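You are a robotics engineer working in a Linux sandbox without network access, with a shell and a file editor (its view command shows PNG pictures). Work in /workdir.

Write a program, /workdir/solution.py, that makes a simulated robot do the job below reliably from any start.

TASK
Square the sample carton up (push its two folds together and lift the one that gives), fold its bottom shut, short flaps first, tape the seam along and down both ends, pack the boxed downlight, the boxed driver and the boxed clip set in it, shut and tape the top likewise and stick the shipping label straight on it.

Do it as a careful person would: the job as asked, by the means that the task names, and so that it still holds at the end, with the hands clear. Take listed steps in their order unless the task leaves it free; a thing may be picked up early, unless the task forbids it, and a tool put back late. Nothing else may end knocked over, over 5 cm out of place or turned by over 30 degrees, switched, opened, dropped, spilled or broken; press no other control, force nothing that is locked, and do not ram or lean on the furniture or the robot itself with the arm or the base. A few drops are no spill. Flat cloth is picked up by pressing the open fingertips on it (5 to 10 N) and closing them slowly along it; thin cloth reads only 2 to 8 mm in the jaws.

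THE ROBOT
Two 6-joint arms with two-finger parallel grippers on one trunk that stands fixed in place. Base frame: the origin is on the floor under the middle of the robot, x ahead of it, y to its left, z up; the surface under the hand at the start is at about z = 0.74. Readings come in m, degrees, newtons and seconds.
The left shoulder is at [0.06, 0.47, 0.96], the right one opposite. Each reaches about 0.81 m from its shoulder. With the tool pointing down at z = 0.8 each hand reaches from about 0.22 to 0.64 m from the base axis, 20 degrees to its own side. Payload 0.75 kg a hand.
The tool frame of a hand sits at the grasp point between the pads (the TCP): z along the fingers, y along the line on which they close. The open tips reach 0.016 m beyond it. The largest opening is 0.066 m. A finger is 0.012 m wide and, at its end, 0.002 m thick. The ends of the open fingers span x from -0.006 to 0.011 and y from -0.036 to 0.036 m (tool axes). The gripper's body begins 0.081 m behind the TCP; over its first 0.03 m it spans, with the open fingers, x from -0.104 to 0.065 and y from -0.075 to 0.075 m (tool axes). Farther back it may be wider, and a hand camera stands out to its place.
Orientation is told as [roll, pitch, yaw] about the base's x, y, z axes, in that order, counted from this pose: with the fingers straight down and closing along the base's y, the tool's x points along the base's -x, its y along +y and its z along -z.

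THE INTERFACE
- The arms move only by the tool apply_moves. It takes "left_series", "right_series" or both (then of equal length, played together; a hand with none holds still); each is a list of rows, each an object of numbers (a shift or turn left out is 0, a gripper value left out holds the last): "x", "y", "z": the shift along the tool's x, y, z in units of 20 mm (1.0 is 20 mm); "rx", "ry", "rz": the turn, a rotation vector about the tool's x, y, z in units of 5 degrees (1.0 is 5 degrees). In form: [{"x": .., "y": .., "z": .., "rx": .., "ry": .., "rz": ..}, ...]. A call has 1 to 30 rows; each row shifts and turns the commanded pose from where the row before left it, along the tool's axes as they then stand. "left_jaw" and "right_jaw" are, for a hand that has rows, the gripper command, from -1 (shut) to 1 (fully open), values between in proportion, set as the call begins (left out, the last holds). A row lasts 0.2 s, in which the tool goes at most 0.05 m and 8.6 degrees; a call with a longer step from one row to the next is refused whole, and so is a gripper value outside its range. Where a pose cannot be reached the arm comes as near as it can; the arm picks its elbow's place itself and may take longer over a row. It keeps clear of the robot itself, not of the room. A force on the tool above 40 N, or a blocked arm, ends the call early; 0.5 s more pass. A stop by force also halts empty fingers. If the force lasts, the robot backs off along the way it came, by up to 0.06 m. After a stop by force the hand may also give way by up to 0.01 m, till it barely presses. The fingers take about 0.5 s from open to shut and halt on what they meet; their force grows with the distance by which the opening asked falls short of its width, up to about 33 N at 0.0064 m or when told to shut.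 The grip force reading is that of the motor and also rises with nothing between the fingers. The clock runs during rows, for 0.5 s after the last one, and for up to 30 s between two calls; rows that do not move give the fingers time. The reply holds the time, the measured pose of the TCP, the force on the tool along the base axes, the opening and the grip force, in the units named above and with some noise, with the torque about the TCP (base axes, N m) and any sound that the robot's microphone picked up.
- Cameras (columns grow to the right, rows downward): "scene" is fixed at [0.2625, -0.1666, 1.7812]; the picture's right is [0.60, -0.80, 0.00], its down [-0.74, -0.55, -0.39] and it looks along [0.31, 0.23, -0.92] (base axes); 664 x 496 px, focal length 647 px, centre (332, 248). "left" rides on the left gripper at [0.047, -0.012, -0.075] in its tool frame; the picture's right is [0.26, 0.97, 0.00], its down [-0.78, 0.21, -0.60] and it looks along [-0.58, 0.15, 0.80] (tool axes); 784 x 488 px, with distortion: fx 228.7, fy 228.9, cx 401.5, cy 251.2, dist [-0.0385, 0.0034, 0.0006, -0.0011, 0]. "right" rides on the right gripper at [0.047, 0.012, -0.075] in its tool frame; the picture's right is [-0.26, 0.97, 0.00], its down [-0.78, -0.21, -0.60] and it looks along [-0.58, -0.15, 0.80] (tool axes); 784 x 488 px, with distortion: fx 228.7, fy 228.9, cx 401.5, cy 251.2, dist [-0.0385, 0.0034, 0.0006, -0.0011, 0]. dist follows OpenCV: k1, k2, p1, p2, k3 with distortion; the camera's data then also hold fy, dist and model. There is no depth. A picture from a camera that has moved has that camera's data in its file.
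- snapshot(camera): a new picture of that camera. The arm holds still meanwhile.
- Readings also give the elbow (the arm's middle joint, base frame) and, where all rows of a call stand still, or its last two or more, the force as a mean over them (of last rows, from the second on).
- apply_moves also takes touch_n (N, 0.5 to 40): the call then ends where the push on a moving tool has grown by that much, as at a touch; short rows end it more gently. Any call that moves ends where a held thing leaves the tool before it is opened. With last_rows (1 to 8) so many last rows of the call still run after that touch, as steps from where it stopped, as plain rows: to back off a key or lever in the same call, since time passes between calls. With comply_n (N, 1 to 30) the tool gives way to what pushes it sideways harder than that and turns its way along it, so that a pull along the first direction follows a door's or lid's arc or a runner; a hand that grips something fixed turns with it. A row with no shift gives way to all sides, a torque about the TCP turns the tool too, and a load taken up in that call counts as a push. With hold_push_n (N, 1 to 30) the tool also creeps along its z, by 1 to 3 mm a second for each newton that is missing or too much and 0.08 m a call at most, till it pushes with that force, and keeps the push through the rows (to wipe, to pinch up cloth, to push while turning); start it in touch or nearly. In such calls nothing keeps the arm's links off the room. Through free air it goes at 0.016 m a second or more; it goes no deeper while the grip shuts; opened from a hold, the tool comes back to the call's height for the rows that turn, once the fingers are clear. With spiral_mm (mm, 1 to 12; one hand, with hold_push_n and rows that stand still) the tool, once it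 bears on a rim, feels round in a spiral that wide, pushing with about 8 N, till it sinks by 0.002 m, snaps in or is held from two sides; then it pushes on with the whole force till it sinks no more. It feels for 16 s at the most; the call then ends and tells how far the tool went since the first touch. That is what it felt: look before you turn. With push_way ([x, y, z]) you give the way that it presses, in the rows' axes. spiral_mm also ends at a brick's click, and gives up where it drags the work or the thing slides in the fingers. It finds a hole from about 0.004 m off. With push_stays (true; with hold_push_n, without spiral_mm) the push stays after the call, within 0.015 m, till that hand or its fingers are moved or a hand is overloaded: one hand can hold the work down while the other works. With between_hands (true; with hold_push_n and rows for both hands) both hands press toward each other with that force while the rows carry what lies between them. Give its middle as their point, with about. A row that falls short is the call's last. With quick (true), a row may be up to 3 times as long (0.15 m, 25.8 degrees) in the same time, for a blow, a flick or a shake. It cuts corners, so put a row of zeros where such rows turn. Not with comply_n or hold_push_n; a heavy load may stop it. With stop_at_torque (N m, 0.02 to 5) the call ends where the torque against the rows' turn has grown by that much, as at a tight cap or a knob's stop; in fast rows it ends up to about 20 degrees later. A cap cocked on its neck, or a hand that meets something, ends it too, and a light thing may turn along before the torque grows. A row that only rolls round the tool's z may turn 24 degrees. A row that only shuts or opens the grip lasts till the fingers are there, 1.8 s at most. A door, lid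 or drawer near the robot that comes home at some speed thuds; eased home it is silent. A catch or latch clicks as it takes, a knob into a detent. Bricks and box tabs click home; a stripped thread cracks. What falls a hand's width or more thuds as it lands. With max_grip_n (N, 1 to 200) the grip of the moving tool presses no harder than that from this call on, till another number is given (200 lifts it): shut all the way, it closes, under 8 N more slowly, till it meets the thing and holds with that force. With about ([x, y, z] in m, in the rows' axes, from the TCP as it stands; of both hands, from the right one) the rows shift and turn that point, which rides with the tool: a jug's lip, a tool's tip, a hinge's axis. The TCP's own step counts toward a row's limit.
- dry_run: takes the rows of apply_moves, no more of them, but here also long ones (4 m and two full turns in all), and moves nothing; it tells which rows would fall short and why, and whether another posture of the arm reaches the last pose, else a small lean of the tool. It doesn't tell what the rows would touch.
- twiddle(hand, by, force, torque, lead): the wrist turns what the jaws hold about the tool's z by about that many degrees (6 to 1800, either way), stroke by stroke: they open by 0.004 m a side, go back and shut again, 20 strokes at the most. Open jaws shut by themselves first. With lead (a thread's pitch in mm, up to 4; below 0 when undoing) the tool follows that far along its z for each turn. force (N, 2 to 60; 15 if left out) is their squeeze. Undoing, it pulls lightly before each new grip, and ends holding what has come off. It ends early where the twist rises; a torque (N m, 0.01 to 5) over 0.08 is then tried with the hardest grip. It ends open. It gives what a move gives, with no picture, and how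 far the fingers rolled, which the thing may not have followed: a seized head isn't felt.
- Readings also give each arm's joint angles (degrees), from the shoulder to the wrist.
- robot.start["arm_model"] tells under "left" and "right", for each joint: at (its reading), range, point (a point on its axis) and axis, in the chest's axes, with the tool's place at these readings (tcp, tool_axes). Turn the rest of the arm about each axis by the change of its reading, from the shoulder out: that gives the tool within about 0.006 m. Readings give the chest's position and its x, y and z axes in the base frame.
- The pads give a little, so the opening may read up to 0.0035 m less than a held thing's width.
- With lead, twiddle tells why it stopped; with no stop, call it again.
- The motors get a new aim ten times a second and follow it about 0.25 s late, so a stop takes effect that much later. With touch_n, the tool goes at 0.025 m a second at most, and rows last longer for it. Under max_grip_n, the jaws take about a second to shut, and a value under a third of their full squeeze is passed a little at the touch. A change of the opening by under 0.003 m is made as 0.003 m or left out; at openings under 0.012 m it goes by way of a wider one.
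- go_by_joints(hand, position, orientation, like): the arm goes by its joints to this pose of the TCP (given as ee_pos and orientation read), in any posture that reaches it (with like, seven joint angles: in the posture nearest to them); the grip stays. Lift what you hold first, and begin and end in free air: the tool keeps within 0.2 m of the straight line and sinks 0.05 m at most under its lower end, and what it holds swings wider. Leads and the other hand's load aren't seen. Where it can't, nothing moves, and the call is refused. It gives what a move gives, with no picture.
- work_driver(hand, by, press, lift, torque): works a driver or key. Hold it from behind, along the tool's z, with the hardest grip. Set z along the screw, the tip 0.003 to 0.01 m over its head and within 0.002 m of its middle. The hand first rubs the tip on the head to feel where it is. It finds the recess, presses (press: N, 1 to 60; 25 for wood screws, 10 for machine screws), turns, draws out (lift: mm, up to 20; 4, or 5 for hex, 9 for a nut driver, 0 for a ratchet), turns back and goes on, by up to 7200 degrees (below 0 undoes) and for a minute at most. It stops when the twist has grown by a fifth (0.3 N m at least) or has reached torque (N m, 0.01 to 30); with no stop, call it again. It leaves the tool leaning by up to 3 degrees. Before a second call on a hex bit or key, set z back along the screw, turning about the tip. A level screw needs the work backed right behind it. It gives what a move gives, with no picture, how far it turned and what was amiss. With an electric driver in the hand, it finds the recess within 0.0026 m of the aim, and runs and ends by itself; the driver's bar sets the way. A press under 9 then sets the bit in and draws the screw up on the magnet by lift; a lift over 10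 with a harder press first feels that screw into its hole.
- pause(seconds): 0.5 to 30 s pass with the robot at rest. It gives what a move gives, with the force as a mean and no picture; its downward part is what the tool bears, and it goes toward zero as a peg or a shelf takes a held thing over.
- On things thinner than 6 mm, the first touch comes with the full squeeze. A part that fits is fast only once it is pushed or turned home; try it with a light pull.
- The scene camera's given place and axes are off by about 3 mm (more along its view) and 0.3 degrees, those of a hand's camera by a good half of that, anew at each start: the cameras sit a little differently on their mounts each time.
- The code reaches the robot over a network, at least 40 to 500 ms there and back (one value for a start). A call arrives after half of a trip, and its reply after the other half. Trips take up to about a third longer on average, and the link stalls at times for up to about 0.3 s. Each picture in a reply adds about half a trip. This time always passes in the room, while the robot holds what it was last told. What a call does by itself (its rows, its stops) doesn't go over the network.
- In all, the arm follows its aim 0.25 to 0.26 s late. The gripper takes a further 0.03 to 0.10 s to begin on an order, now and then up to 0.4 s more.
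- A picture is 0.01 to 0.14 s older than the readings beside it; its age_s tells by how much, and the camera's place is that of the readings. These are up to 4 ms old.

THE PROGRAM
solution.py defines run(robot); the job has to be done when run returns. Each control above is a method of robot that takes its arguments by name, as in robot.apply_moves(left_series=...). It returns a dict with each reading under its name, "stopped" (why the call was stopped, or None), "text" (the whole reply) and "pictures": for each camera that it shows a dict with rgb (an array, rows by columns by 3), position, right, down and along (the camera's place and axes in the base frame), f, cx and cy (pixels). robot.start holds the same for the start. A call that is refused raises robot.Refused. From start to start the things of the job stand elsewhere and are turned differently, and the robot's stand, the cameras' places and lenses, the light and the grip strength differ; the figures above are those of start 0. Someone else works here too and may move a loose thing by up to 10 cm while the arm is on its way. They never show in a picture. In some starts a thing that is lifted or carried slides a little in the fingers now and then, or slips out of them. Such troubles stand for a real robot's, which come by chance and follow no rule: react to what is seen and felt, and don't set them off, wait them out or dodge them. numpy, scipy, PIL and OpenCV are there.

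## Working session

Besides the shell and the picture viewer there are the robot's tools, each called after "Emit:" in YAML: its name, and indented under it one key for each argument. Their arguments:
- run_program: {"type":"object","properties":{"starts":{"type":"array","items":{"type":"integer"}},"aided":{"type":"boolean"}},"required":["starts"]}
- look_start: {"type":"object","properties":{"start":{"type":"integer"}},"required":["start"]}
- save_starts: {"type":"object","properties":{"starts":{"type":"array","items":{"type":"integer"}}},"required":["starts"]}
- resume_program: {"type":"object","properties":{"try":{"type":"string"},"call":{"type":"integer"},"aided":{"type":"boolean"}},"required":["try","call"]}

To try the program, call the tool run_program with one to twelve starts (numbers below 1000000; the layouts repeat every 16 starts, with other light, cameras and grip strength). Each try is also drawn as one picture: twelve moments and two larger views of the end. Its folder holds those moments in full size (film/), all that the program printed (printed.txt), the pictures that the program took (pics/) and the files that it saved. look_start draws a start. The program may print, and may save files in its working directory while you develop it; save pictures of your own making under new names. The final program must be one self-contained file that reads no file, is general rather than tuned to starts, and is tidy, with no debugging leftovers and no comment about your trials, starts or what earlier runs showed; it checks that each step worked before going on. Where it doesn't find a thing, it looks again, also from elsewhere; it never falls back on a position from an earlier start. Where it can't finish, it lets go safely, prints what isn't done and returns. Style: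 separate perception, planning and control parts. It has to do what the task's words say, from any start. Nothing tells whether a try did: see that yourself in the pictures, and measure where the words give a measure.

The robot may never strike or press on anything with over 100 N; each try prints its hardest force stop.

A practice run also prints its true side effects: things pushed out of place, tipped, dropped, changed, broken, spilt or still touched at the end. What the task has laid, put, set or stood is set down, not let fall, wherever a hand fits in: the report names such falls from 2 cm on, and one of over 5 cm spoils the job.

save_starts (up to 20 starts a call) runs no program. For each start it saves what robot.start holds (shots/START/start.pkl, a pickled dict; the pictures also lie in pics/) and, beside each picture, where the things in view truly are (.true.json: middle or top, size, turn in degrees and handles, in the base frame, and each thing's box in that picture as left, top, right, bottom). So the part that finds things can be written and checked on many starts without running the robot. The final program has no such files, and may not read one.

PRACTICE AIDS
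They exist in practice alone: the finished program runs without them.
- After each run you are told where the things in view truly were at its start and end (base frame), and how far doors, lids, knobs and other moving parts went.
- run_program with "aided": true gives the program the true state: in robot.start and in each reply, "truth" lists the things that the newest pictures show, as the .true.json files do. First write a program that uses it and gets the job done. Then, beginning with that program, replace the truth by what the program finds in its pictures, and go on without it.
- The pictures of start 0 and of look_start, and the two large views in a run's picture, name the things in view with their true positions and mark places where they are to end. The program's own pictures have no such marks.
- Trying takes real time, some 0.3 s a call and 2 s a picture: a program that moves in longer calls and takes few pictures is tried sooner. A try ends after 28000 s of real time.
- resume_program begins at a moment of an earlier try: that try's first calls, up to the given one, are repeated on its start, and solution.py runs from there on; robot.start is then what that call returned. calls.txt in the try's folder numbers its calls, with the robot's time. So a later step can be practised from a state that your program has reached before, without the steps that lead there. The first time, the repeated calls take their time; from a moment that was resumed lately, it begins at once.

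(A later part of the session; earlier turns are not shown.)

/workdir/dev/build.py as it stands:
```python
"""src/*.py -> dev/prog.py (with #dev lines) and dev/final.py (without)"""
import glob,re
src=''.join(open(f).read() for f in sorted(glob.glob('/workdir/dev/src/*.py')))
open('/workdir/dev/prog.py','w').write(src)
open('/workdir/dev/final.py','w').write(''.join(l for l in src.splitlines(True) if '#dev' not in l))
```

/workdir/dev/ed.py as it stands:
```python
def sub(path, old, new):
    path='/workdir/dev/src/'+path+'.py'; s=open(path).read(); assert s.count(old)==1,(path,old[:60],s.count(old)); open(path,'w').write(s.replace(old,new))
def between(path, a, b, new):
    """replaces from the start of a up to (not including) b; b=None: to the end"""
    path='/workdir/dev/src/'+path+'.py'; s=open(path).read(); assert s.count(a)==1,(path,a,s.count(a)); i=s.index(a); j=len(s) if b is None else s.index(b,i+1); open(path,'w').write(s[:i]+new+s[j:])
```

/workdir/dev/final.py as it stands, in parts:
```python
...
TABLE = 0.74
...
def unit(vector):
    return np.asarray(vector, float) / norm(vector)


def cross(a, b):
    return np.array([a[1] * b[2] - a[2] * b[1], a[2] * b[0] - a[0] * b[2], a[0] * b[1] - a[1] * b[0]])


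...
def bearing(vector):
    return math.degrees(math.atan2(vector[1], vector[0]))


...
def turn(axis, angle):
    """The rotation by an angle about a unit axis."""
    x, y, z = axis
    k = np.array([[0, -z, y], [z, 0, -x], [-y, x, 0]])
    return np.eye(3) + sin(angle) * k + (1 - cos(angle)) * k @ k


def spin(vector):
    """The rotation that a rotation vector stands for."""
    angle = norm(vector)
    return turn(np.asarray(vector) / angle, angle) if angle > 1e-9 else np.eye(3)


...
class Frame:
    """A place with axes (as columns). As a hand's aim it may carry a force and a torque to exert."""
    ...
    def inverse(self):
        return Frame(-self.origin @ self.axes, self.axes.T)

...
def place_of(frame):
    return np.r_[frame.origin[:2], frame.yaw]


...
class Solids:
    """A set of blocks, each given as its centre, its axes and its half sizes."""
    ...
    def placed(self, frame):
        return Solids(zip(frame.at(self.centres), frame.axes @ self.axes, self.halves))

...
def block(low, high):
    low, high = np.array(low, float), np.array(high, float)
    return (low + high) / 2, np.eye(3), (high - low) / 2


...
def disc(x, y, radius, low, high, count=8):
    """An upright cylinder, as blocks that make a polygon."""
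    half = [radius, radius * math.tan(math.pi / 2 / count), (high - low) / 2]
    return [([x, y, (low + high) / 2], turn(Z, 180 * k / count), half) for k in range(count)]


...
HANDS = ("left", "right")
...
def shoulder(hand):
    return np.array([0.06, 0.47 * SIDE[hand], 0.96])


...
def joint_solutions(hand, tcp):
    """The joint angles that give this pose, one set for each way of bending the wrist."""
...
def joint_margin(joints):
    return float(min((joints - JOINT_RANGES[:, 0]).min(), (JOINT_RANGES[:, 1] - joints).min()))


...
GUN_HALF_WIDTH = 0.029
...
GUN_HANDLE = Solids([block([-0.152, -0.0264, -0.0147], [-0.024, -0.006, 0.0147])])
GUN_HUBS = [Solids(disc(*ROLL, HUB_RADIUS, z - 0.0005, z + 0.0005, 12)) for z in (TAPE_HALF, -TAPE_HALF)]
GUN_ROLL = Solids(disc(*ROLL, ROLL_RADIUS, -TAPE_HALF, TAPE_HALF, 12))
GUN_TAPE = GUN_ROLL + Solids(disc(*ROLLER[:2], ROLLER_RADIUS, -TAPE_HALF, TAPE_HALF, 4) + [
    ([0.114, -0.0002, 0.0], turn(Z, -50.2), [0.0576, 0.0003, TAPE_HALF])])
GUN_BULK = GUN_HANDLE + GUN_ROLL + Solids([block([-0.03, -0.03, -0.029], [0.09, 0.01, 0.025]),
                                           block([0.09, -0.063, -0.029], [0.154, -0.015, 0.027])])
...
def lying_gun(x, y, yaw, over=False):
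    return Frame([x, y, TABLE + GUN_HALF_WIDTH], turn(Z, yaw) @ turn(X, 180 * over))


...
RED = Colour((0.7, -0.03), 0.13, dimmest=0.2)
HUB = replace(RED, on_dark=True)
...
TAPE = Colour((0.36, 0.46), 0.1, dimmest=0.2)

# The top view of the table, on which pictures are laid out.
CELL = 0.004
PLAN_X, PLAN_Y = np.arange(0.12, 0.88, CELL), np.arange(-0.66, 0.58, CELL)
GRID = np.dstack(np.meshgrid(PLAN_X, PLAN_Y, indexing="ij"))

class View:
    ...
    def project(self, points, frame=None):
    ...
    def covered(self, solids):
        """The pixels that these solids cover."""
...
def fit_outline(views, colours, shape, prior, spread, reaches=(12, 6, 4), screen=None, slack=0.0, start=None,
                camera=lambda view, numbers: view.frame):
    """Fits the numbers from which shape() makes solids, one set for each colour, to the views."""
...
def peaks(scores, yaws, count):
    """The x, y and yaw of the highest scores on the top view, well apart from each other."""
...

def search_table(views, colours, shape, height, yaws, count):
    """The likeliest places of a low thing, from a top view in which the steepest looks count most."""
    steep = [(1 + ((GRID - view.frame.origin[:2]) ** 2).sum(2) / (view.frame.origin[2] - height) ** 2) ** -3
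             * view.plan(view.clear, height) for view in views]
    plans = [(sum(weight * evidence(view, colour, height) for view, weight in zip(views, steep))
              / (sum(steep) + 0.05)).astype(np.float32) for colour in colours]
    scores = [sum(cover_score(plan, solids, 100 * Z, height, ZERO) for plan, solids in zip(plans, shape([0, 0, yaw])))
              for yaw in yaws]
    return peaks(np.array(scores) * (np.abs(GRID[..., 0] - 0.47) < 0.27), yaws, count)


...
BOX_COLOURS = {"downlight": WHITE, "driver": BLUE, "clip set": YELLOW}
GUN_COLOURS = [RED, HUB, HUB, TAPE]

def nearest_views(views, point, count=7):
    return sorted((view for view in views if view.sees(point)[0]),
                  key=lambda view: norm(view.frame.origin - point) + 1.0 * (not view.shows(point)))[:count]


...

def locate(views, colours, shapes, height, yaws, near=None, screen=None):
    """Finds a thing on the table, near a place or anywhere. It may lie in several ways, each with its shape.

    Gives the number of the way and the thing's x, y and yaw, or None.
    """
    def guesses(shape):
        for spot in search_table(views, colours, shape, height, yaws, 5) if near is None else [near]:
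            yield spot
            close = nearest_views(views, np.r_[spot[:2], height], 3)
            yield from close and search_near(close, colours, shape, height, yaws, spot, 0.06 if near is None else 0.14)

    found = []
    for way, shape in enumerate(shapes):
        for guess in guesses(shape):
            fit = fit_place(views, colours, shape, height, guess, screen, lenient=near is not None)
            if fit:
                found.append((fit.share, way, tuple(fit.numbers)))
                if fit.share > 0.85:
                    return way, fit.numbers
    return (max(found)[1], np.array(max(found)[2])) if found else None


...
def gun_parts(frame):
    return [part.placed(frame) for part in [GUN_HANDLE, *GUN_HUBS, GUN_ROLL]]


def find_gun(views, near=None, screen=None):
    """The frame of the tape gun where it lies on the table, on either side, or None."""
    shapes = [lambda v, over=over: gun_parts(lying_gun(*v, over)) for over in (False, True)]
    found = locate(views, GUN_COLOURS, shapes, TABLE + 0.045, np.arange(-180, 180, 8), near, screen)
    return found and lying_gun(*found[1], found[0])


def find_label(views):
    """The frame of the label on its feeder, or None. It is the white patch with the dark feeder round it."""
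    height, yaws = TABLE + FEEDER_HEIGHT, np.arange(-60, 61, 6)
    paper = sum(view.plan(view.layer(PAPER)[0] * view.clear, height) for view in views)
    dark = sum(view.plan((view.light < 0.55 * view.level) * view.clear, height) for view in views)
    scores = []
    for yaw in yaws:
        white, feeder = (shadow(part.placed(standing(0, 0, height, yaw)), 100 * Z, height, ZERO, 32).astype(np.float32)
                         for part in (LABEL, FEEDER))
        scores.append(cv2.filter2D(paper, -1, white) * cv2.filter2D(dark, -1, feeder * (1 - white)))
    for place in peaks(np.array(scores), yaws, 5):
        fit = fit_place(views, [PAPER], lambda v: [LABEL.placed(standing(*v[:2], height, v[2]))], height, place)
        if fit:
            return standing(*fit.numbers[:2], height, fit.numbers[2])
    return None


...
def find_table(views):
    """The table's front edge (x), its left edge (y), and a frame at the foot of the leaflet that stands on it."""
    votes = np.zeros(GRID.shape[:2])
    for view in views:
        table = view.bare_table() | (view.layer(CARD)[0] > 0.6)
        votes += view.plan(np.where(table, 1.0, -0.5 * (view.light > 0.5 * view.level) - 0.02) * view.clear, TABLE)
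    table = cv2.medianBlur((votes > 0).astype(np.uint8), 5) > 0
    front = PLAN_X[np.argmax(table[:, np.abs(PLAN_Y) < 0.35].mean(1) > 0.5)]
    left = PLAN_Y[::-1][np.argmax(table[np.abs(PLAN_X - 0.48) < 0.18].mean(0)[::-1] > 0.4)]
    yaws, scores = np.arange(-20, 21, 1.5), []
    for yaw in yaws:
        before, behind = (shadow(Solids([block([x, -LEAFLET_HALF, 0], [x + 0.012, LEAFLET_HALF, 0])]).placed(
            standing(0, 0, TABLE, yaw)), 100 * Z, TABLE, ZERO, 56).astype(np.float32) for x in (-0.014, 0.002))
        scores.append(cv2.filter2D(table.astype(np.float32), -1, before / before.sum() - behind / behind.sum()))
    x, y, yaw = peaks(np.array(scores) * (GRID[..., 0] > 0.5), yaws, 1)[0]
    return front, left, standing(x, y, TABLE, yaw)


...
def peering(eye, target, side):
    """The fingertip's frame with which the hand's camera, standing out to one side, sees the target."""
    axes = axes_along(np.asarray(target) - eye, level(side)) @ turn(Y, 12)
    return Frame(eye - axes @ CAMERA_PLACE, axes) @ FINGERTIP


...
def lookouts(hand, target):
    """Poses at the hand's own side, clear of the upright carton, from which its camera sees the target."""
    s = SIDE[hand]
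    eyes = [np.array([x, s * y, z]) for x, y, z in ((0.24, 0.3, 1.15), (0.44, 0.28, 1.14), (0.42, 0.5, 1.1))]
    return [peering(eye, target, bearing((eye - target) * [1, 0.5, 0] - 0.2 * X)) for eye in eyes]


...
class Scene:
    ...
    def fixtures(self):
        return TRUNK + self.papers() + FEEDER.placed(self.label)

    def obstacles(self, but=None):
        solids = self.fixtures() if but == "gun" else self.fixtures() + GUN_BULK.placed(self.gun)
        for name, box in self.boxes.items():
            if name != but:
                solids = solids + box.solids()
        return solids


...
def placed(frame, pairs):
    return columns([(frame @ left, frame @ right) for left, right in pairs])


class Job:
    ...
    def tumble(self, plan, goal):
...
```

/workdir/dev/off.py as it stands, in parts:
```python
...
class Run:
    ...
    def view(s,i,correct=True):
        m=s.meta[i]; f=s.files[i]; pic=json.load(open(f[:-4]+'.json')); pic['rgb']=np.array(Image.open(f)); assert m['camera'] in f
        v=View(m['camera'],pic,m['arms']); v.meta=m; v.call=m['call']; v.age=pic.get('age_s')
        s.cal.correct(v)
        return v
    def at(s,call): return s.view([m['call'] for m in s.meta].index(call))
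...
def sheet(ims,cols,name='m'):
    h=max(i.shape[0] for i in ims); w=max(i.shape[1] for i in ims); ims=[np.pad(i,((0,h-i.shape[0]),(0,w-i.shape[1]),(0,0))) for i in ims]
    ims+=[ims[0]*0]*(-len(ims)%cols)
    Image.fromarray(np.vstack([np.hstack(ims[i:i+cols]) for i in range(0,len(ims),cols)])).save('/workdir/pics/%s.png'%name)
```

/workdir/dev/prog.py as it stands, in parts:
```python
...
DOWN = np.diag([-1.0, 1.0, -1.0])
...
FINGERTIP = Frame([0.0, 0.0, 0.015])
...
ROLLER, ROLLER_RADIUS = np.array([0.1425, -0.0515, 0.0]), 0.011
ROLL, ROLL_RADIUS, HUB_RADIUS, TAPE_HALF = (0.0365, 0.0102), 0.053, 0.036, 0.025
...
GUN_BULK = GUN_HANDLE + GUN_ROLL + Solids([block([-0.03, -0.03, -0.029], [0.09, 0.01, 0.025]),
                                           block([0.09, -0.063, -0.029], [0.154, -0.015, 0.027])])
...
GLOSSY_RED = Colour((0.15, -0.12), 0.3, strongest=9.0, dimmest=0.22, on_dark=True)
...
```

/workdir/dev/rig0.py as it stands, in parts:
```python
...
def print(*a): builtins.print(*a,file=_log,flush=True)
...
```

View /workdir/pics/m.png

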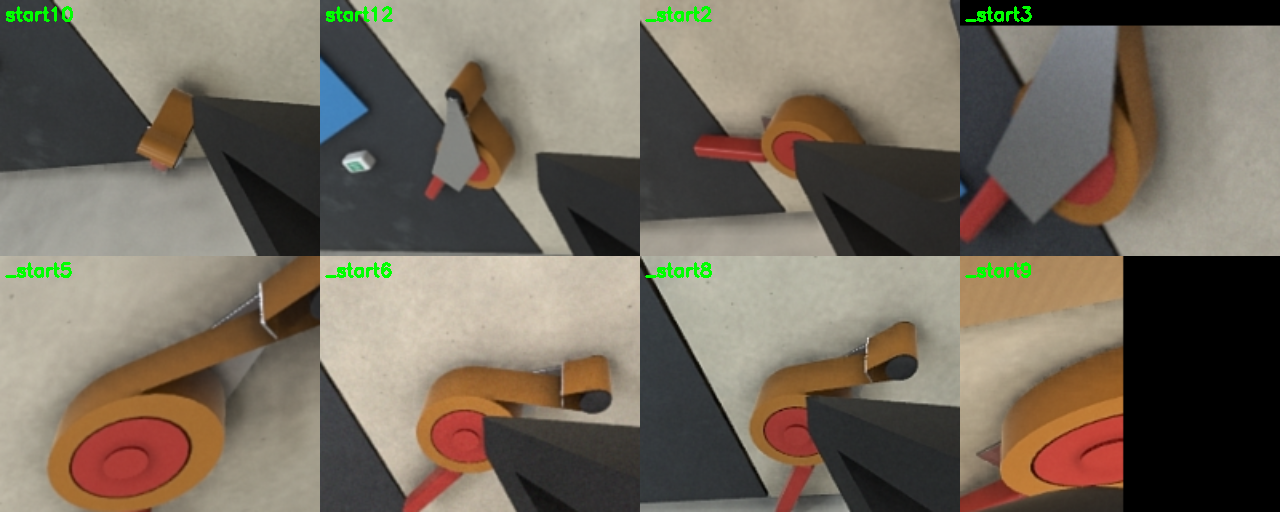

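```bash
cd /workdir; ./py - <<'EOF'
from off import *
ims=[]
for d in ('100_start3','100_start12'):
    r=Run(d); c=[int(l.split('/')[0]) for l in open(r.dir+'/log.txt') if 'LANDED' in l][-1]
    ids=[i for i,m in enumerate(r.meta) if c-20<m['call']<=c+20 and m['camera']=='right' and any('gun' in t['name'] for t in m['truth'])]
    t=[t for t in r.meta[ids[-1]]['truth'] if 'gun' in t['name']][0]; print(t)
    cc=np.array(t['centre']); G0=lying_gun(*cc[:2],t['yaw'],True); dd=unit(np.array(t['handles'][0])-cc)
    G=Frame(cc,spin(np.degrees(cross(unit(G0.axes@[-0.094,-0.017,0]),dd)))@G0.axes); print(G.axes.round(2).tolist())
    for i in sorted(ids,key=lambda i:-r.view(i).covered(GUN_BULK.placed(G)).__mul__(r.view(i).clear).sum())[:2]:
        v=r.view(i); 
        # top view of the plate's plane
        xs,ys=np.meshgrid(np.arange(-0.17,0.19,0.0005),np.arange(-0.09,0.09,0.0005)); P=G.at(np.c_[xs.ravel(),ys.ravel(),np.full(xs.size,-0.029)])
        im=cv2.remap(v.rgb,v.project(P).astype('f4').reshape(*xs.shape,2),None,cv2.INTER_LINEAR)
        for x in np.arange(-0.15,0.18,0.05): cv2.line(im,(int((x+.17)*2000),0),(int((x+.17)*2000),360),(0,255,0) if abs(x)>1e-3 else (0,0,255))
        for y in (-0.05,0,0.05): cv2.line(im,(0,int((y+.09)*2000)),(720,int((y+.09)*2000)),(0,255,0) if y else (0,0,255))
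        ims.append(im)
sheet(ims,2)
for x,y in ((0.7,-0.6),(0.75,-0.65),(0.68,-0.72),(0.8,-0.5),(0.75,-0.1),(0.47,-0.72),(0.6,-0.8)):
    away=bearing(np.array([x,y,0])-shoulder('right'))
    print(x,y,[(lean,[int(joint_margin(q)) for q in joint_solutions('right',Frame([x,y,0.797],turn(Z,away)@turn(Y,-lean)@DOWN)@FINGERTIP.inverse())]) for lean in (0,15,30,45,60)])
EOF
grep -n "def hover_over" -A6 dev/src/*.py; grep -n "def can_work_at" -A10 dev/src/*.py; grep -n "def leaning" -A6 dev/src/*.py; grep -n "^class Scene" -A28 dev/src/*.py | cut -d- -f3-; grep -n "^JOINT_RANGES\|^FINGERTIP\|^OPEN_HAND" -A1 dev/src/*.py
```

```text
{'name': 'red tape gun', 'centre': [0.471, -0.711, 0.767], 'size': [0.307, 0.125, 0.058], 'yaw': 102.0, 'tilt': 176, 'foot_top_z': [0.727, 0.808], 'handles': [[0.474, -0.806, 0.761]]}
[[-0.21, 0.98, -0.0], [0.98, 0.21, 0.06], [0.06, 0.01, -1.0]]
{'name': 'red tape gun', 'centre': [0.694, -0.704, 0.767], 'size': [0.307, 0.125, 0.058], 'yaw': 119.0, 'tilt': 176, 'foot_top_z': [0.727, 0.808], 'handles': [[0.725, -0.794, 0.761]]}
[[-0.49, 0.87, -0.02], [0.87, 0.49, 0.06], [0.06, 0.01, -1.0]]
0.7 -0.6 [(0, []), (15, [3, -5]), (30, [19, -5]), (45, [23, -5]), (60, [-5, 23])]
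0.75 -0.65 [(0, []), (15, []), (30, []), (45, [12, -5]), (60, [-4, 13])]
0.68 -0.72 [(0, []), (15, []), (30, [15, -5]), (45, [21, -5]), (60, [-4, 20])]
0.8 -0.5 [(0, []), (15, []), (30, []), (45, [3, -5]), (60, [8, -4])]
0.75 -0.1 [(0, []), (15, []), (30, []), (45, []), (60, [-5, -5])]
0.47 -0.72 [(0, [34, -5]), (15, [41, -5]), (30, [46, -5]), (45, [-5, 45]), (60, [-5, 39])]
0.6 -0.8 [(0, []), (15, [12, -5]), (30, [23, -5]), (45, [26, -4]), (60, [-5, 25])]
dev/src/42_plan_room.py:112:def hover_over(tips):
dev/src/42_plan_room.py-113-    return tips.shifted(0.035 * Z - 0.05 * tips.axes[:, 2])
dev/src/42_plan_room.py-114-
dev/src/42_plan_room.py-115-
dev/src/42_plan_room.py-116-def within_reach(hand, tips, margin=3.0):
dev/src/42_plan_room.py-117-    """Whether the hand can put its fingertips there with its wrist bent the usual way."""
dev/src/42_plan_room.py-118-    solutions = joint_solutions(hand, tips @ FINGERTIP.inverse())
dev/src/42_plan_room.py:122:def can_work_at(hand, tips, obstacles):
dev/src/42_plan_room.py-123-    """Whether the open hand can come down to these fingertips without touching anything else."""
dev/src/42_plan_room.py-124-    if not (within_reach(hand, tips) and within_reach(hand, hover_over(tips))):
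dev/src/42_plan_room.py-125-        return False
dev/src/42_plan_room.py-126-    skin = (tips @ FINGERTIP.inverse()).at(OPEN_HAND)
dev/src/42_plan_room.py-127-    return skin[:, 2].min() > TABLE + 0.001 and obstacles.distance(skin).min() > 0.005
dev/src/42_plan_room.py-128-
dev/src/42_plan_room.py-129-
dev/src/42_plan_room.py-130-def storage_places(scene, name, zone):
dev/src/42_plan_room.py-131-    """Handy places for a box outside the work zone with room for fingers beside it, the nearest first."""
dev/src/42_plan_room.py-132-    box, obstacles = scene.boxes[name], scene.obstacles(but=name)
dev/src/20_shapes.py:16:def leaning(toward, lean, yaw=0.0):
dev/src/20_shapes.py-17-    """The axes of a hand that points down, is turned by the yaw, and leans its body toward a bearing."""
dev/src/20_shapes.py-18-    return turn(level(toward + 90), lean) @ turn(Z, yaw) @ DOWN
dev/src/20_shapes.py-19-
dev/src/20_shapes.py-20-
dev/src/20_shapes.py-21-def shoulder(hand):
dev/src/20_shapes.py-22-    return np.array([0.06, 0.47 * SIDE[hand], 0.96])
dev/src/42_plan_room.py:13:class Scene:
    """What is known of the table and of the things beside the carton."""
    front: float
    left: float
    leaflet: Frame
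    label: Frame
    gun: Frame
    boxes: dict

    def papers(self):
        return LEAFLET.placed(self.leaflet) + LABEL.placed(self.label)

    def fixtures(self):
        return TRUNK + self.papers() + FEEDER.placed(self.label)

    def obstacles(self, but=None):
        solids = self.fixtures() if but == "gun" else self.fixtures() + GUN_BULK.placed(self.gun)
        for name, box in self.boxes.items():
            if name != but:
                solids = solids + box.solids()
        return solids


def choose_work_place(scene):
    """Where both arms can work on the upright carton, clear of the table's edge and of the way to the label."""
    return np.array([max(0.385, scene.front + 0.13), np.clip(scene.label.at(-0.15 * X)[1] + 0.165, -0.04, 0.02)])


def choose_flat_place(scene, work):
dev/src/20_shapes.py:11:JOINT_RANGES = np.array([[-175, 175], [-104, 70], [24, 178], [-175, 175], [-105, 126], [-175, 175]], float)
dev/src/20_shapes.py-12-WIDEST = 0.066
dev/src/20_shapes.py:13:FINGERTIP = Frame([0.0, 0.0, 0.015])
dev/src/20_shapes.py-14-
--
dev/src/42_plan_room.py:7:OPEN_HAND = hand_solids(WIDEST).skin(0.015)
dev/src/42_plan_room.py-8-TRUNK = Solids([block([-0.2, -0.7, 0.0], [0.17, 0.7, 0.835])]<stdin>:9: RuntimeWarning: overflow encountered in scalar negative
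```

View /workdir/pics/m.png

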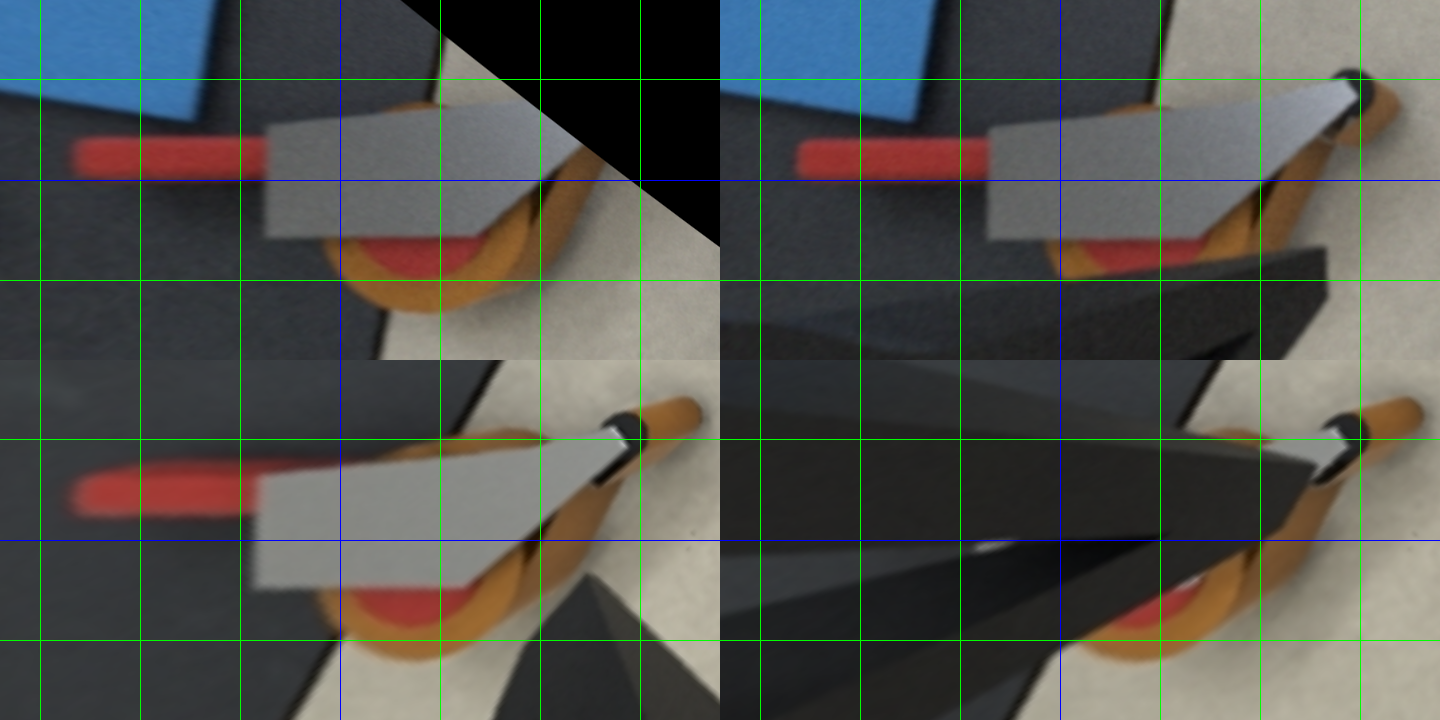

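```bash
cd /workdir; cat > /tmp/e.py <<'EOF'
from ed import *
sub('20_shapes','''GUN_BULK = GUN_HANDLE''','''GUN_PLATE = Solids([block([-0.038, -0.03, -0.029], [0.069, 0.027, -0.026]),
                    ([0.09, -0.016, -0.0275], turn(Z, -43), [0.055, 0.016, 0.0015]),
                    ([0.05, -0.031, -0.0275], turn(Z, -8), [0.089, 0.01, 0.0015])])
GUN_BULK = GUN_HANDLE''')
sub('20_shapes','''    return Frame([x, y, TABLE + GUN_HALF_WIDTH], turn(Z, yaw) @ turn(X, 180 * over))''','''    """The gun lies level on its plate. Turned over, it rests on its roll and the handle's end."""
    return Frame([x, y, TABLE + GUN_HALF_WIDTH - 0.002 * over], turn(Z, yaw) @ turn(Y, -3.6 * over) @ turn(X, 180 * over))''')
sub('30_perception','''# The top view of the table, on which pictures are laid out.
CELL = 0.004
PLAN_X, PLAN_Y = np.arange(0.12, 0.88, CELL), np.arange(-0.66, 0.58, CELL)
GRID = np.dstack(np.meshgrid(PLAN_X, PLAN_Y, indexing="ij"))''','''# The top view on which pictures are laid out; where things lie on it, and how far a falling gun may tumble.
CELL = 0.004
PLAN_X, PLAN_Y = np.arange(0.12, 0.92, CELL), np.arange(-0.9, 0.58, CELL)
GRID = np.dstack(np.meshgrid(PLAN_X, PLAN_Y, indexing="ij"))
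WORK_AREA = (np.abs(GRID[..., 0] - 0.47) < 0.27) & (GRID[..., 1] > -0.66)
WIDE_AREA = (GRID[..., 0] > 0.2) & (GRID[..., 1] < 0.2)''')
sub('30_perception','def search_table(views, colours, shape, height, yaws, count):','def search_table(views, colours, shape, height, yaws, count, area=WORK_AREA):')
sub('30_perception','peaks(np.array(scores) * (np.abs(GRID[..., 0] - 0.47) < 0.27), yaws, count)','peaks(np.array(scores) * area, yaws, count)')
sub('30_perception','def locate(views, colours, shapes, height, yaws, near=None, screen=None):','def locate(views, colours, shapes, height, yaws, near=None, screen=None, area=WORK_AREA):')
sub('30_perception','search_table(views, colours, shape, height, yaws, 5) if','search_table(views, colours, shape, height, yaws, 5, area) if')
sub('30_perception','for place in peaks(np.array(scores), yaws, 5):','for place in peaks(np.array(scores) * (GRID[..., 1] > -0.66), yaws, 5):')
sub('30_perception','peaks(np.array(scores) * (GRID[..., 0] > 0.5), yaws, 1)','peaks(np.array(scores) * (np.abs(GRID - [0.69, 0.0]) < [0.19, 0.6]).all(2), yaws, 1)')
sub('30_perception','GUN_COLOURS = [RED, HUB, HUB, TAPE]','GUN_COLOURS = [HUB, HUB, HUB, replace(TAPE, on_dark=True)]')
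sub('30_perception','[GUN_HANDLE, *GUN_HUBS, GUN_ROLL]]','[GUN_HANDLE, *GUN_HUBS, GUN_TAPE, GUN_PLATE]]')
sub('30_perception','np.arange(-180, 180, 8), near, screen)','np.arange(-180, 180, 8), near, screen, WIDE_AREA)')
sub('40_planning','''    """Poses at the hand's own side, clear of the upright carton, from which its camera sees the target."""''','''    """Poses at the hand's own side, clear of the upright carton, from which its camera sees the target and the far corner."""''')
sub('40_planning','''    return [peering(eye, target, bearing((eye - target) * [1, 0.5, 0] - 0.2 * X)) for eye in eyes]''','''    looks = [(eye, target) for eye in eyes] + [(np.array([0.5, s * 0.55, 1.05]), np.array([0.95, s * y, TABLE])) for y in (0.9, 0.45)]
    return [peering(eye, spot, bearing((eye - spot) * [1, 0.5, 0] - 0.2 * X)) for eye, spot in looks]''')
EOF
./py /tmp/e.py; python3 dev/build.py; cat > dev/t_lost.py <<'EOF'
from off import *
import multiprocessing as mp
class D:
    def log(s,*a): pass
def one(d):
    prog.DEV=D(); out=[]
    r=Run(d); L=[l for l in open(d+'/log.txt')]
    for l in L:
        if 'LANDED' not in l: continue
        c=int(l.split('/')[0]); c0=max(int(x.split('/')[0]) for x in L if 'DROP' in x and int(x.split('/')[0])<c)
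        vs=[r.view(i) for i,m in enumerate(r.meta) if c0<m['call']<=c]; S=r.job.scene; screen=S.obstacles(but='gun')
        res=[]
        for V in (vs[:3],vs):
            t=time.time(); prog.DEV.fit=None; g=find_gun(V,place_of(r.job.gun_start),screen) or find_gun(V,screen=screen); f=prog.DEV.fit
            res.append('%s (%.0fs)'%(g and ((g.origin*1000).round(),round(g.yaw),round(g.axes[2,2]),f.matched,f.expected),time.time()-t))
        out.append('%s %s | %s'%(d[-8:],l.strip().split('gun')[1],res))
    return out
if __name__=='__main__':
    for o in mp.Pool(2).map(one,sorted(d for p in sys.argv[1:] for d in glob.glob('/workdir/runs/%s*'%p)),1): print('\n'.join(o))
EOF
./py dev/t_lost.py 100; ./py - <<'EOF'
from off import *
r=Run('100_start10'); print([t for m in r.meta for t in m['truth'] if 'gun' in t['name']][-1])
for h in HANDS: print([[int(joint_margin(q)) for q in joint_solutions(h,p@FINGERTIP.inverse())] for p in lookouts(h,np.array([.4,0,.74]))])
EOF
sed -n 1,40p dev/t_find.py
```

```text
_start10  [ 781 -648  789] yaw 134.0 tilt 90 | ['None (32s)', 'None (30s)']
_start12  [ 694 -704  767] yaw 119.0 tilt 176 | ['None (31s)', '(array([ 696., -710.,  767.]), 118, -1, 138, 191) (39s)']
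0_start2  [ 705 -605  769] yaw 70.0 tilt 0 | ['(array([ 709., -603.,  769.]), 67, 1, 41, 50) (33s)', '(array([ 713., -605.,  769.]), 70, 1, 109, 131) (38s)']
0_start3  [ 471 -711  767] yaw 102.0 tilt 176 | ['(array([ 476., -706.,  767.]), 102, -1, 30, 46) (31s)', 'None (34s)']
0_start5  [ 726 -328  769] yaw 157.0 tilt 0 | ['(array([ 730., -327.,  769.]), 157, 1, 80, 99) (32s)', '(array([ 730., -329.,  769.]), 157, 1, 112, 167) (38s)']
0_start6  [ 715 -637  769] yaw 128.0 tilt 0 | ['None (31s)', '(array([ 715., -637.,  769.]), 129, 1, 132, 163) (37s)']
0_start8  [ 739 -622  769] yaw 149.0 tilt 0 | ['None (32s)', '(array([ 744., -622.,  769.]), 149, 1, 122, 146) (36s)']
0_start9  [ 638 -133  769] yaw 142.0 tilt 0 | ['(array([ 642., -135.,  769.]), 142, 1, 93, 122) (33s)', '(array([ 642., -135.,  769.]), 142, 1, 93, 124) (35s)']
{'name': 'red tape gun', 'centre': [0.781, -0.648, 0.789], 'size': [0.307, 0.125, 0.058], 'yaw': 134.0, 'tilt': 90, 'foot_top_z': [0.676, 0.903], 'handles': [[0.846, -0.716, 0.772]]}
[[54, 1], [24, 3], [20, 0], [57, 26], [59, 29]]
[[54, 1], [24, 3], [20, 0], [57, 26], [59, 29]]
from off import *
class D: fit=None
prog.DEV=D
ims=[]
for r in sum([sorted(glob.glob('/workdir/runs/%s*'%a)) for a in sys.argv[1:]],[]):
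    R=Run(r); T=R.truth(19); V=[R.view(i) for i in range(19)]; m=R.meta[0]; o,A,_=m['cp']
    gauge=np.r_[(find_flat_carton(V)[:2]-(o-A[:,1]*0.085)[:2]),0]; s=r[-7:]; t0=time.time()
    for VV in (V,)[:len(os.environ.get('ALL','1'))]:
      for n,key,f,per in (('downlight','boxed downlight',find_box,180),('driver','boxed driver',find_box,180),('clip set','boxed clip set',find_box,180),(None,'red tape gun',find_gun,360),(None,'shipping label',find_label,90)):
        D.fit=None; x=f(VV,n) if n else f(VV)
        if x is None: s+=' | NONE'; continue
        F=getattr(x,'frame',x); t=T[key]; e=(F.origin-gauge-t['centre'])*1000
        s+=' |%3.0f%3.0f%5.1f %2.0f%%'%(e[0],e[1],wrap(F.yaw-t['yaw'],per),D.fit.share*100)+('S' if n and x.size[1]<x.size[2] else '')
      s+=' %.0fs\n       '%(time.time()-t0)
    f,l,L=find_table(V); t=T.get('leaflet'); print(s.rstrip(),'%.0f %.0f'%(f*1000,l*1000),t and (L.local(t['centre'])*1000,wrap(L.yaw-t['yaw']-90)))
```

```bash
cd /workdir; cat > /tmp/t.py <<'EOF'
from off import *
import multiprocessing as mp
TD=replace(TAPE,on_dark=True)
ROLLER_S=Solids(disc(*ROLLER[:2], ROLLER_RADIUS, -TAPE_HALF, TAPE_HALF, 4)); 
VAR={'old':([RED,HUB,HUB,TAPE],[GUN_HANDLE,*GUN_HUBS,GUN_ROLL]),
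     'dark':([HUB,HUB,HUB,TD],[GUN_HANDLE,*GUN_HUBS,GUN_TAPE,GUN_PLATE]),
     'darkroll':([HUB,HUB,HUB,TD],[GUN_HANDLE,*GUN_HUBS,GUN_ROLL,GUN_PLATE]),
     'gloss':([GLOSSY_RED,HUB,HUB,TD],[GUN_HANDLE,*GUN_HUBS,GUN_TAPE,GUN_PLATE]),
     'half':([HUB,HUB,HUB,TAPE],[GUN_HANDLE,*GUN_HUBS,GUN_TAPE,GUN_PLATE])}
def one(d):
    r=Run(d); L=list(open(d+'/log.txt')); screen=r.job.scene.fixtures()
    if '/100' in d:
        c=[int(l.split('/')[0]) for l in L if 'LANDED' in l][0]; c0=[int(l.split('/')[0]) for l in L if 'DROP' in l][0]; ids=[i for i,m in enumerate(r.meta) if c0<m['call']<=c]
    else: ids=range(19)
    vs=[r.view(i) for i in ids]; t=[t for i in ids for t in r.meta[i]['truth'] if 'gun' in t['name']][-1]; over=t['tilt']>100; P=np.r_[t['centre'][:2],t['yaw']]
    s=d[-11:]
    for n,(C,S) in VAR.items():
        f=fit_outline(nearest_views(vs,np.r_[P[:2],.785]),C,lambda v:[p.placed(lying_gun(*v,over)) for p in S],P,[0.012,0.012,6],(12,8,6),screen,0.004)
        g=fit_outline(nearest_views(vs,np.r_[P[:2],.785]),C,lambda v:[p.placed(lying_gun(*v,over)) for p in S],P,[0.012,0.012,6],(12,6,4),screen,0.0018)
        s+=' | %s %3.0f%3.0f%5.1f %2.0f %2.0f'%(n,*(g.numbers-P)*[1e3,1e3,1],g.share*100,f.share*100)
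    return s
if __name__=='__main__': print('\n'.join(mp.Pool(2).map(one,sorted(glob.glob('/workdir/runs/100*'))+sorted(glob.glob('/workdir/runs/099*')),1)))
EOF
./py /tmp/t.py
```

```text
100_start10 | old -10 -6 -3.3  9  9 | dark  12-24-12.1 17 24 | darkroll -15 -7 -6.8 11 15 | gloss  17-25-10.3 19 23 | half  12-24-12.2 18 27
100_start12 | old   2 -3  1.4 54 56 | dark   2 -6 -0.5 72 77 | darkroll   1 -4  0.1 78 79 | gloss   0 -6 -1.5 65 68 | half   2 -5 -0.5 80 83
/100_start2 | old   9  2  0.1 87 95 | dark   8  0 -0.3 83 91 | darkroll   9  1 -0.4 87 93 | gloss   7  1 -2.1 61 73 | half   8  0 -0.1 88 96
/100_start3 | old   4  3  1.3 34 34 | dark   6 -1 -0.3 58 70 | darkroll   4  2  0.9 74 82 | gloss   3  0 -1.9 54 61 | half   6 -2 -0.3 65 76
/100_start5 | old   2 -0  0.7 84 86 | dark   4 -1  0.4 67 77 | darkroll   2 -0  0.7 80 85 | gloss   3 -2 -0.9 61 74 | half   4 -1  0.5 74 82
/100_start6 | old  -1  1  0.7 93 94 | dark  -0 -0  0.7 81 84 | darkroll  -1  0  0.6 90 93 | gloss   1  0  1.6 67 78 | half   0 -0  0.5 85 88
/100_start8 | old   4  1  0.3 89 92 | dark   5  0  0.2 82 86 | darkroll   4  0  0.3 91 93 | gloss   5 -1 -0.2 72 86 | half   5  0  0.2 85 89
/100_start9 | old   3 -2 -0.1 85 85 | dark   3 -2  0.2 74 77 | darkroll   3 -2 -0.1 84 84 | gloss   3 -3 -0.5 67 75 | half   3 -2  0.2 82 85
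/099_start1 | old  -1 -1  0.2 89 95 | dark  -1 -1  0.0 75 81 | darkroll  -1 -1  0.2 87 94 | gloss  -1 -1 -0.7 58 76 | half  -1 -1  0.1 80 86
099_start14 | old   1  5  0.1 88 93 | dark   1  5  0.1 76 81 | darkroll   1  5  0.1 87 92 | gloss   1  5 -0.3 65 75 | half   1  5  0.1 82 87
099_start15 | old   4 -0 -0.1 90 94 | dark   4 -1 -0.2 72 77 | darkroll   4 -0 -0.1 87 91 | gloss   4 -0 -0.6 63 75 | half   4 -0 -0.1 82 86
099_start17 | old  -1  2  0.3 91 97 | dark  -2  1  0.1 73 81 | darkroll  -1  1  0.3 88 93 | gloss  -1  2 -0.8 57 73 | half  -2  1  0.2 79 86
099_start21 | old   2  0  0.3 94 95 | dark   2  0  0.1 73 76 | darkroll   2  0  0.3 91 92 | gloss   1  1 -1.0 60 72 | half   2  0  0.1 81 83
099_start34 | old   3  2  0.6 88 93 | dark   3  2  0.4 71 76 | darkroll   3  2  0.6 86 91 | gloss   3  3 -0.2 60 75 | half   3  2  0.3 79 84
099_start35 | old   2  3  0.7 90 94 | dark   2  2  0.6 76 82 | darkroll   2  3  0.7 86 92 | gloss   2  3 -0.2 66 79 | half   2  2  0.6 83 87
099_start38 | old  -3  0  0.0 92 95 | dark  -3  0  0.1 76 79 | darkroll  -2  0  0.0 90 94 | gloss  -3  1 -0.4 65 77 | half  -3  0  0.1 83 86
/099_start4 | old   5  2 -0.1 94 96 | dark   5  2 -0.2 80 86 | darkroll   5  2  0.1 90 95 | gloss   5  2 -0.4 65 82 | half   5  2 -0.0 88 91
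099_start43 | old   7  0  0.3 93 94 | dark   7  0  0.2 84 88 | darkroll   7  0  0.3 90 93 | gloss   7  1 -0.5 71 81 | half   7  0  0.2 88 89
099_start44 | old   2 -1 -0.3 92 94 | dark   2 -1 -0.2 85 88 | darkroll   2 -1 -0.3 90 93 | gloss   2 -1  0.1 73 84 | half   2 -1 -0.2 90 92
/099_start7 | old  -2 -1  0.2 87 88 | dark  -3 -2  0.1 86 92 | darkroll  -2 -2  0.2 83 86 | gloss  -3 -1 -0.7 71 90 | half  -3 -2  0.1 89 93
```

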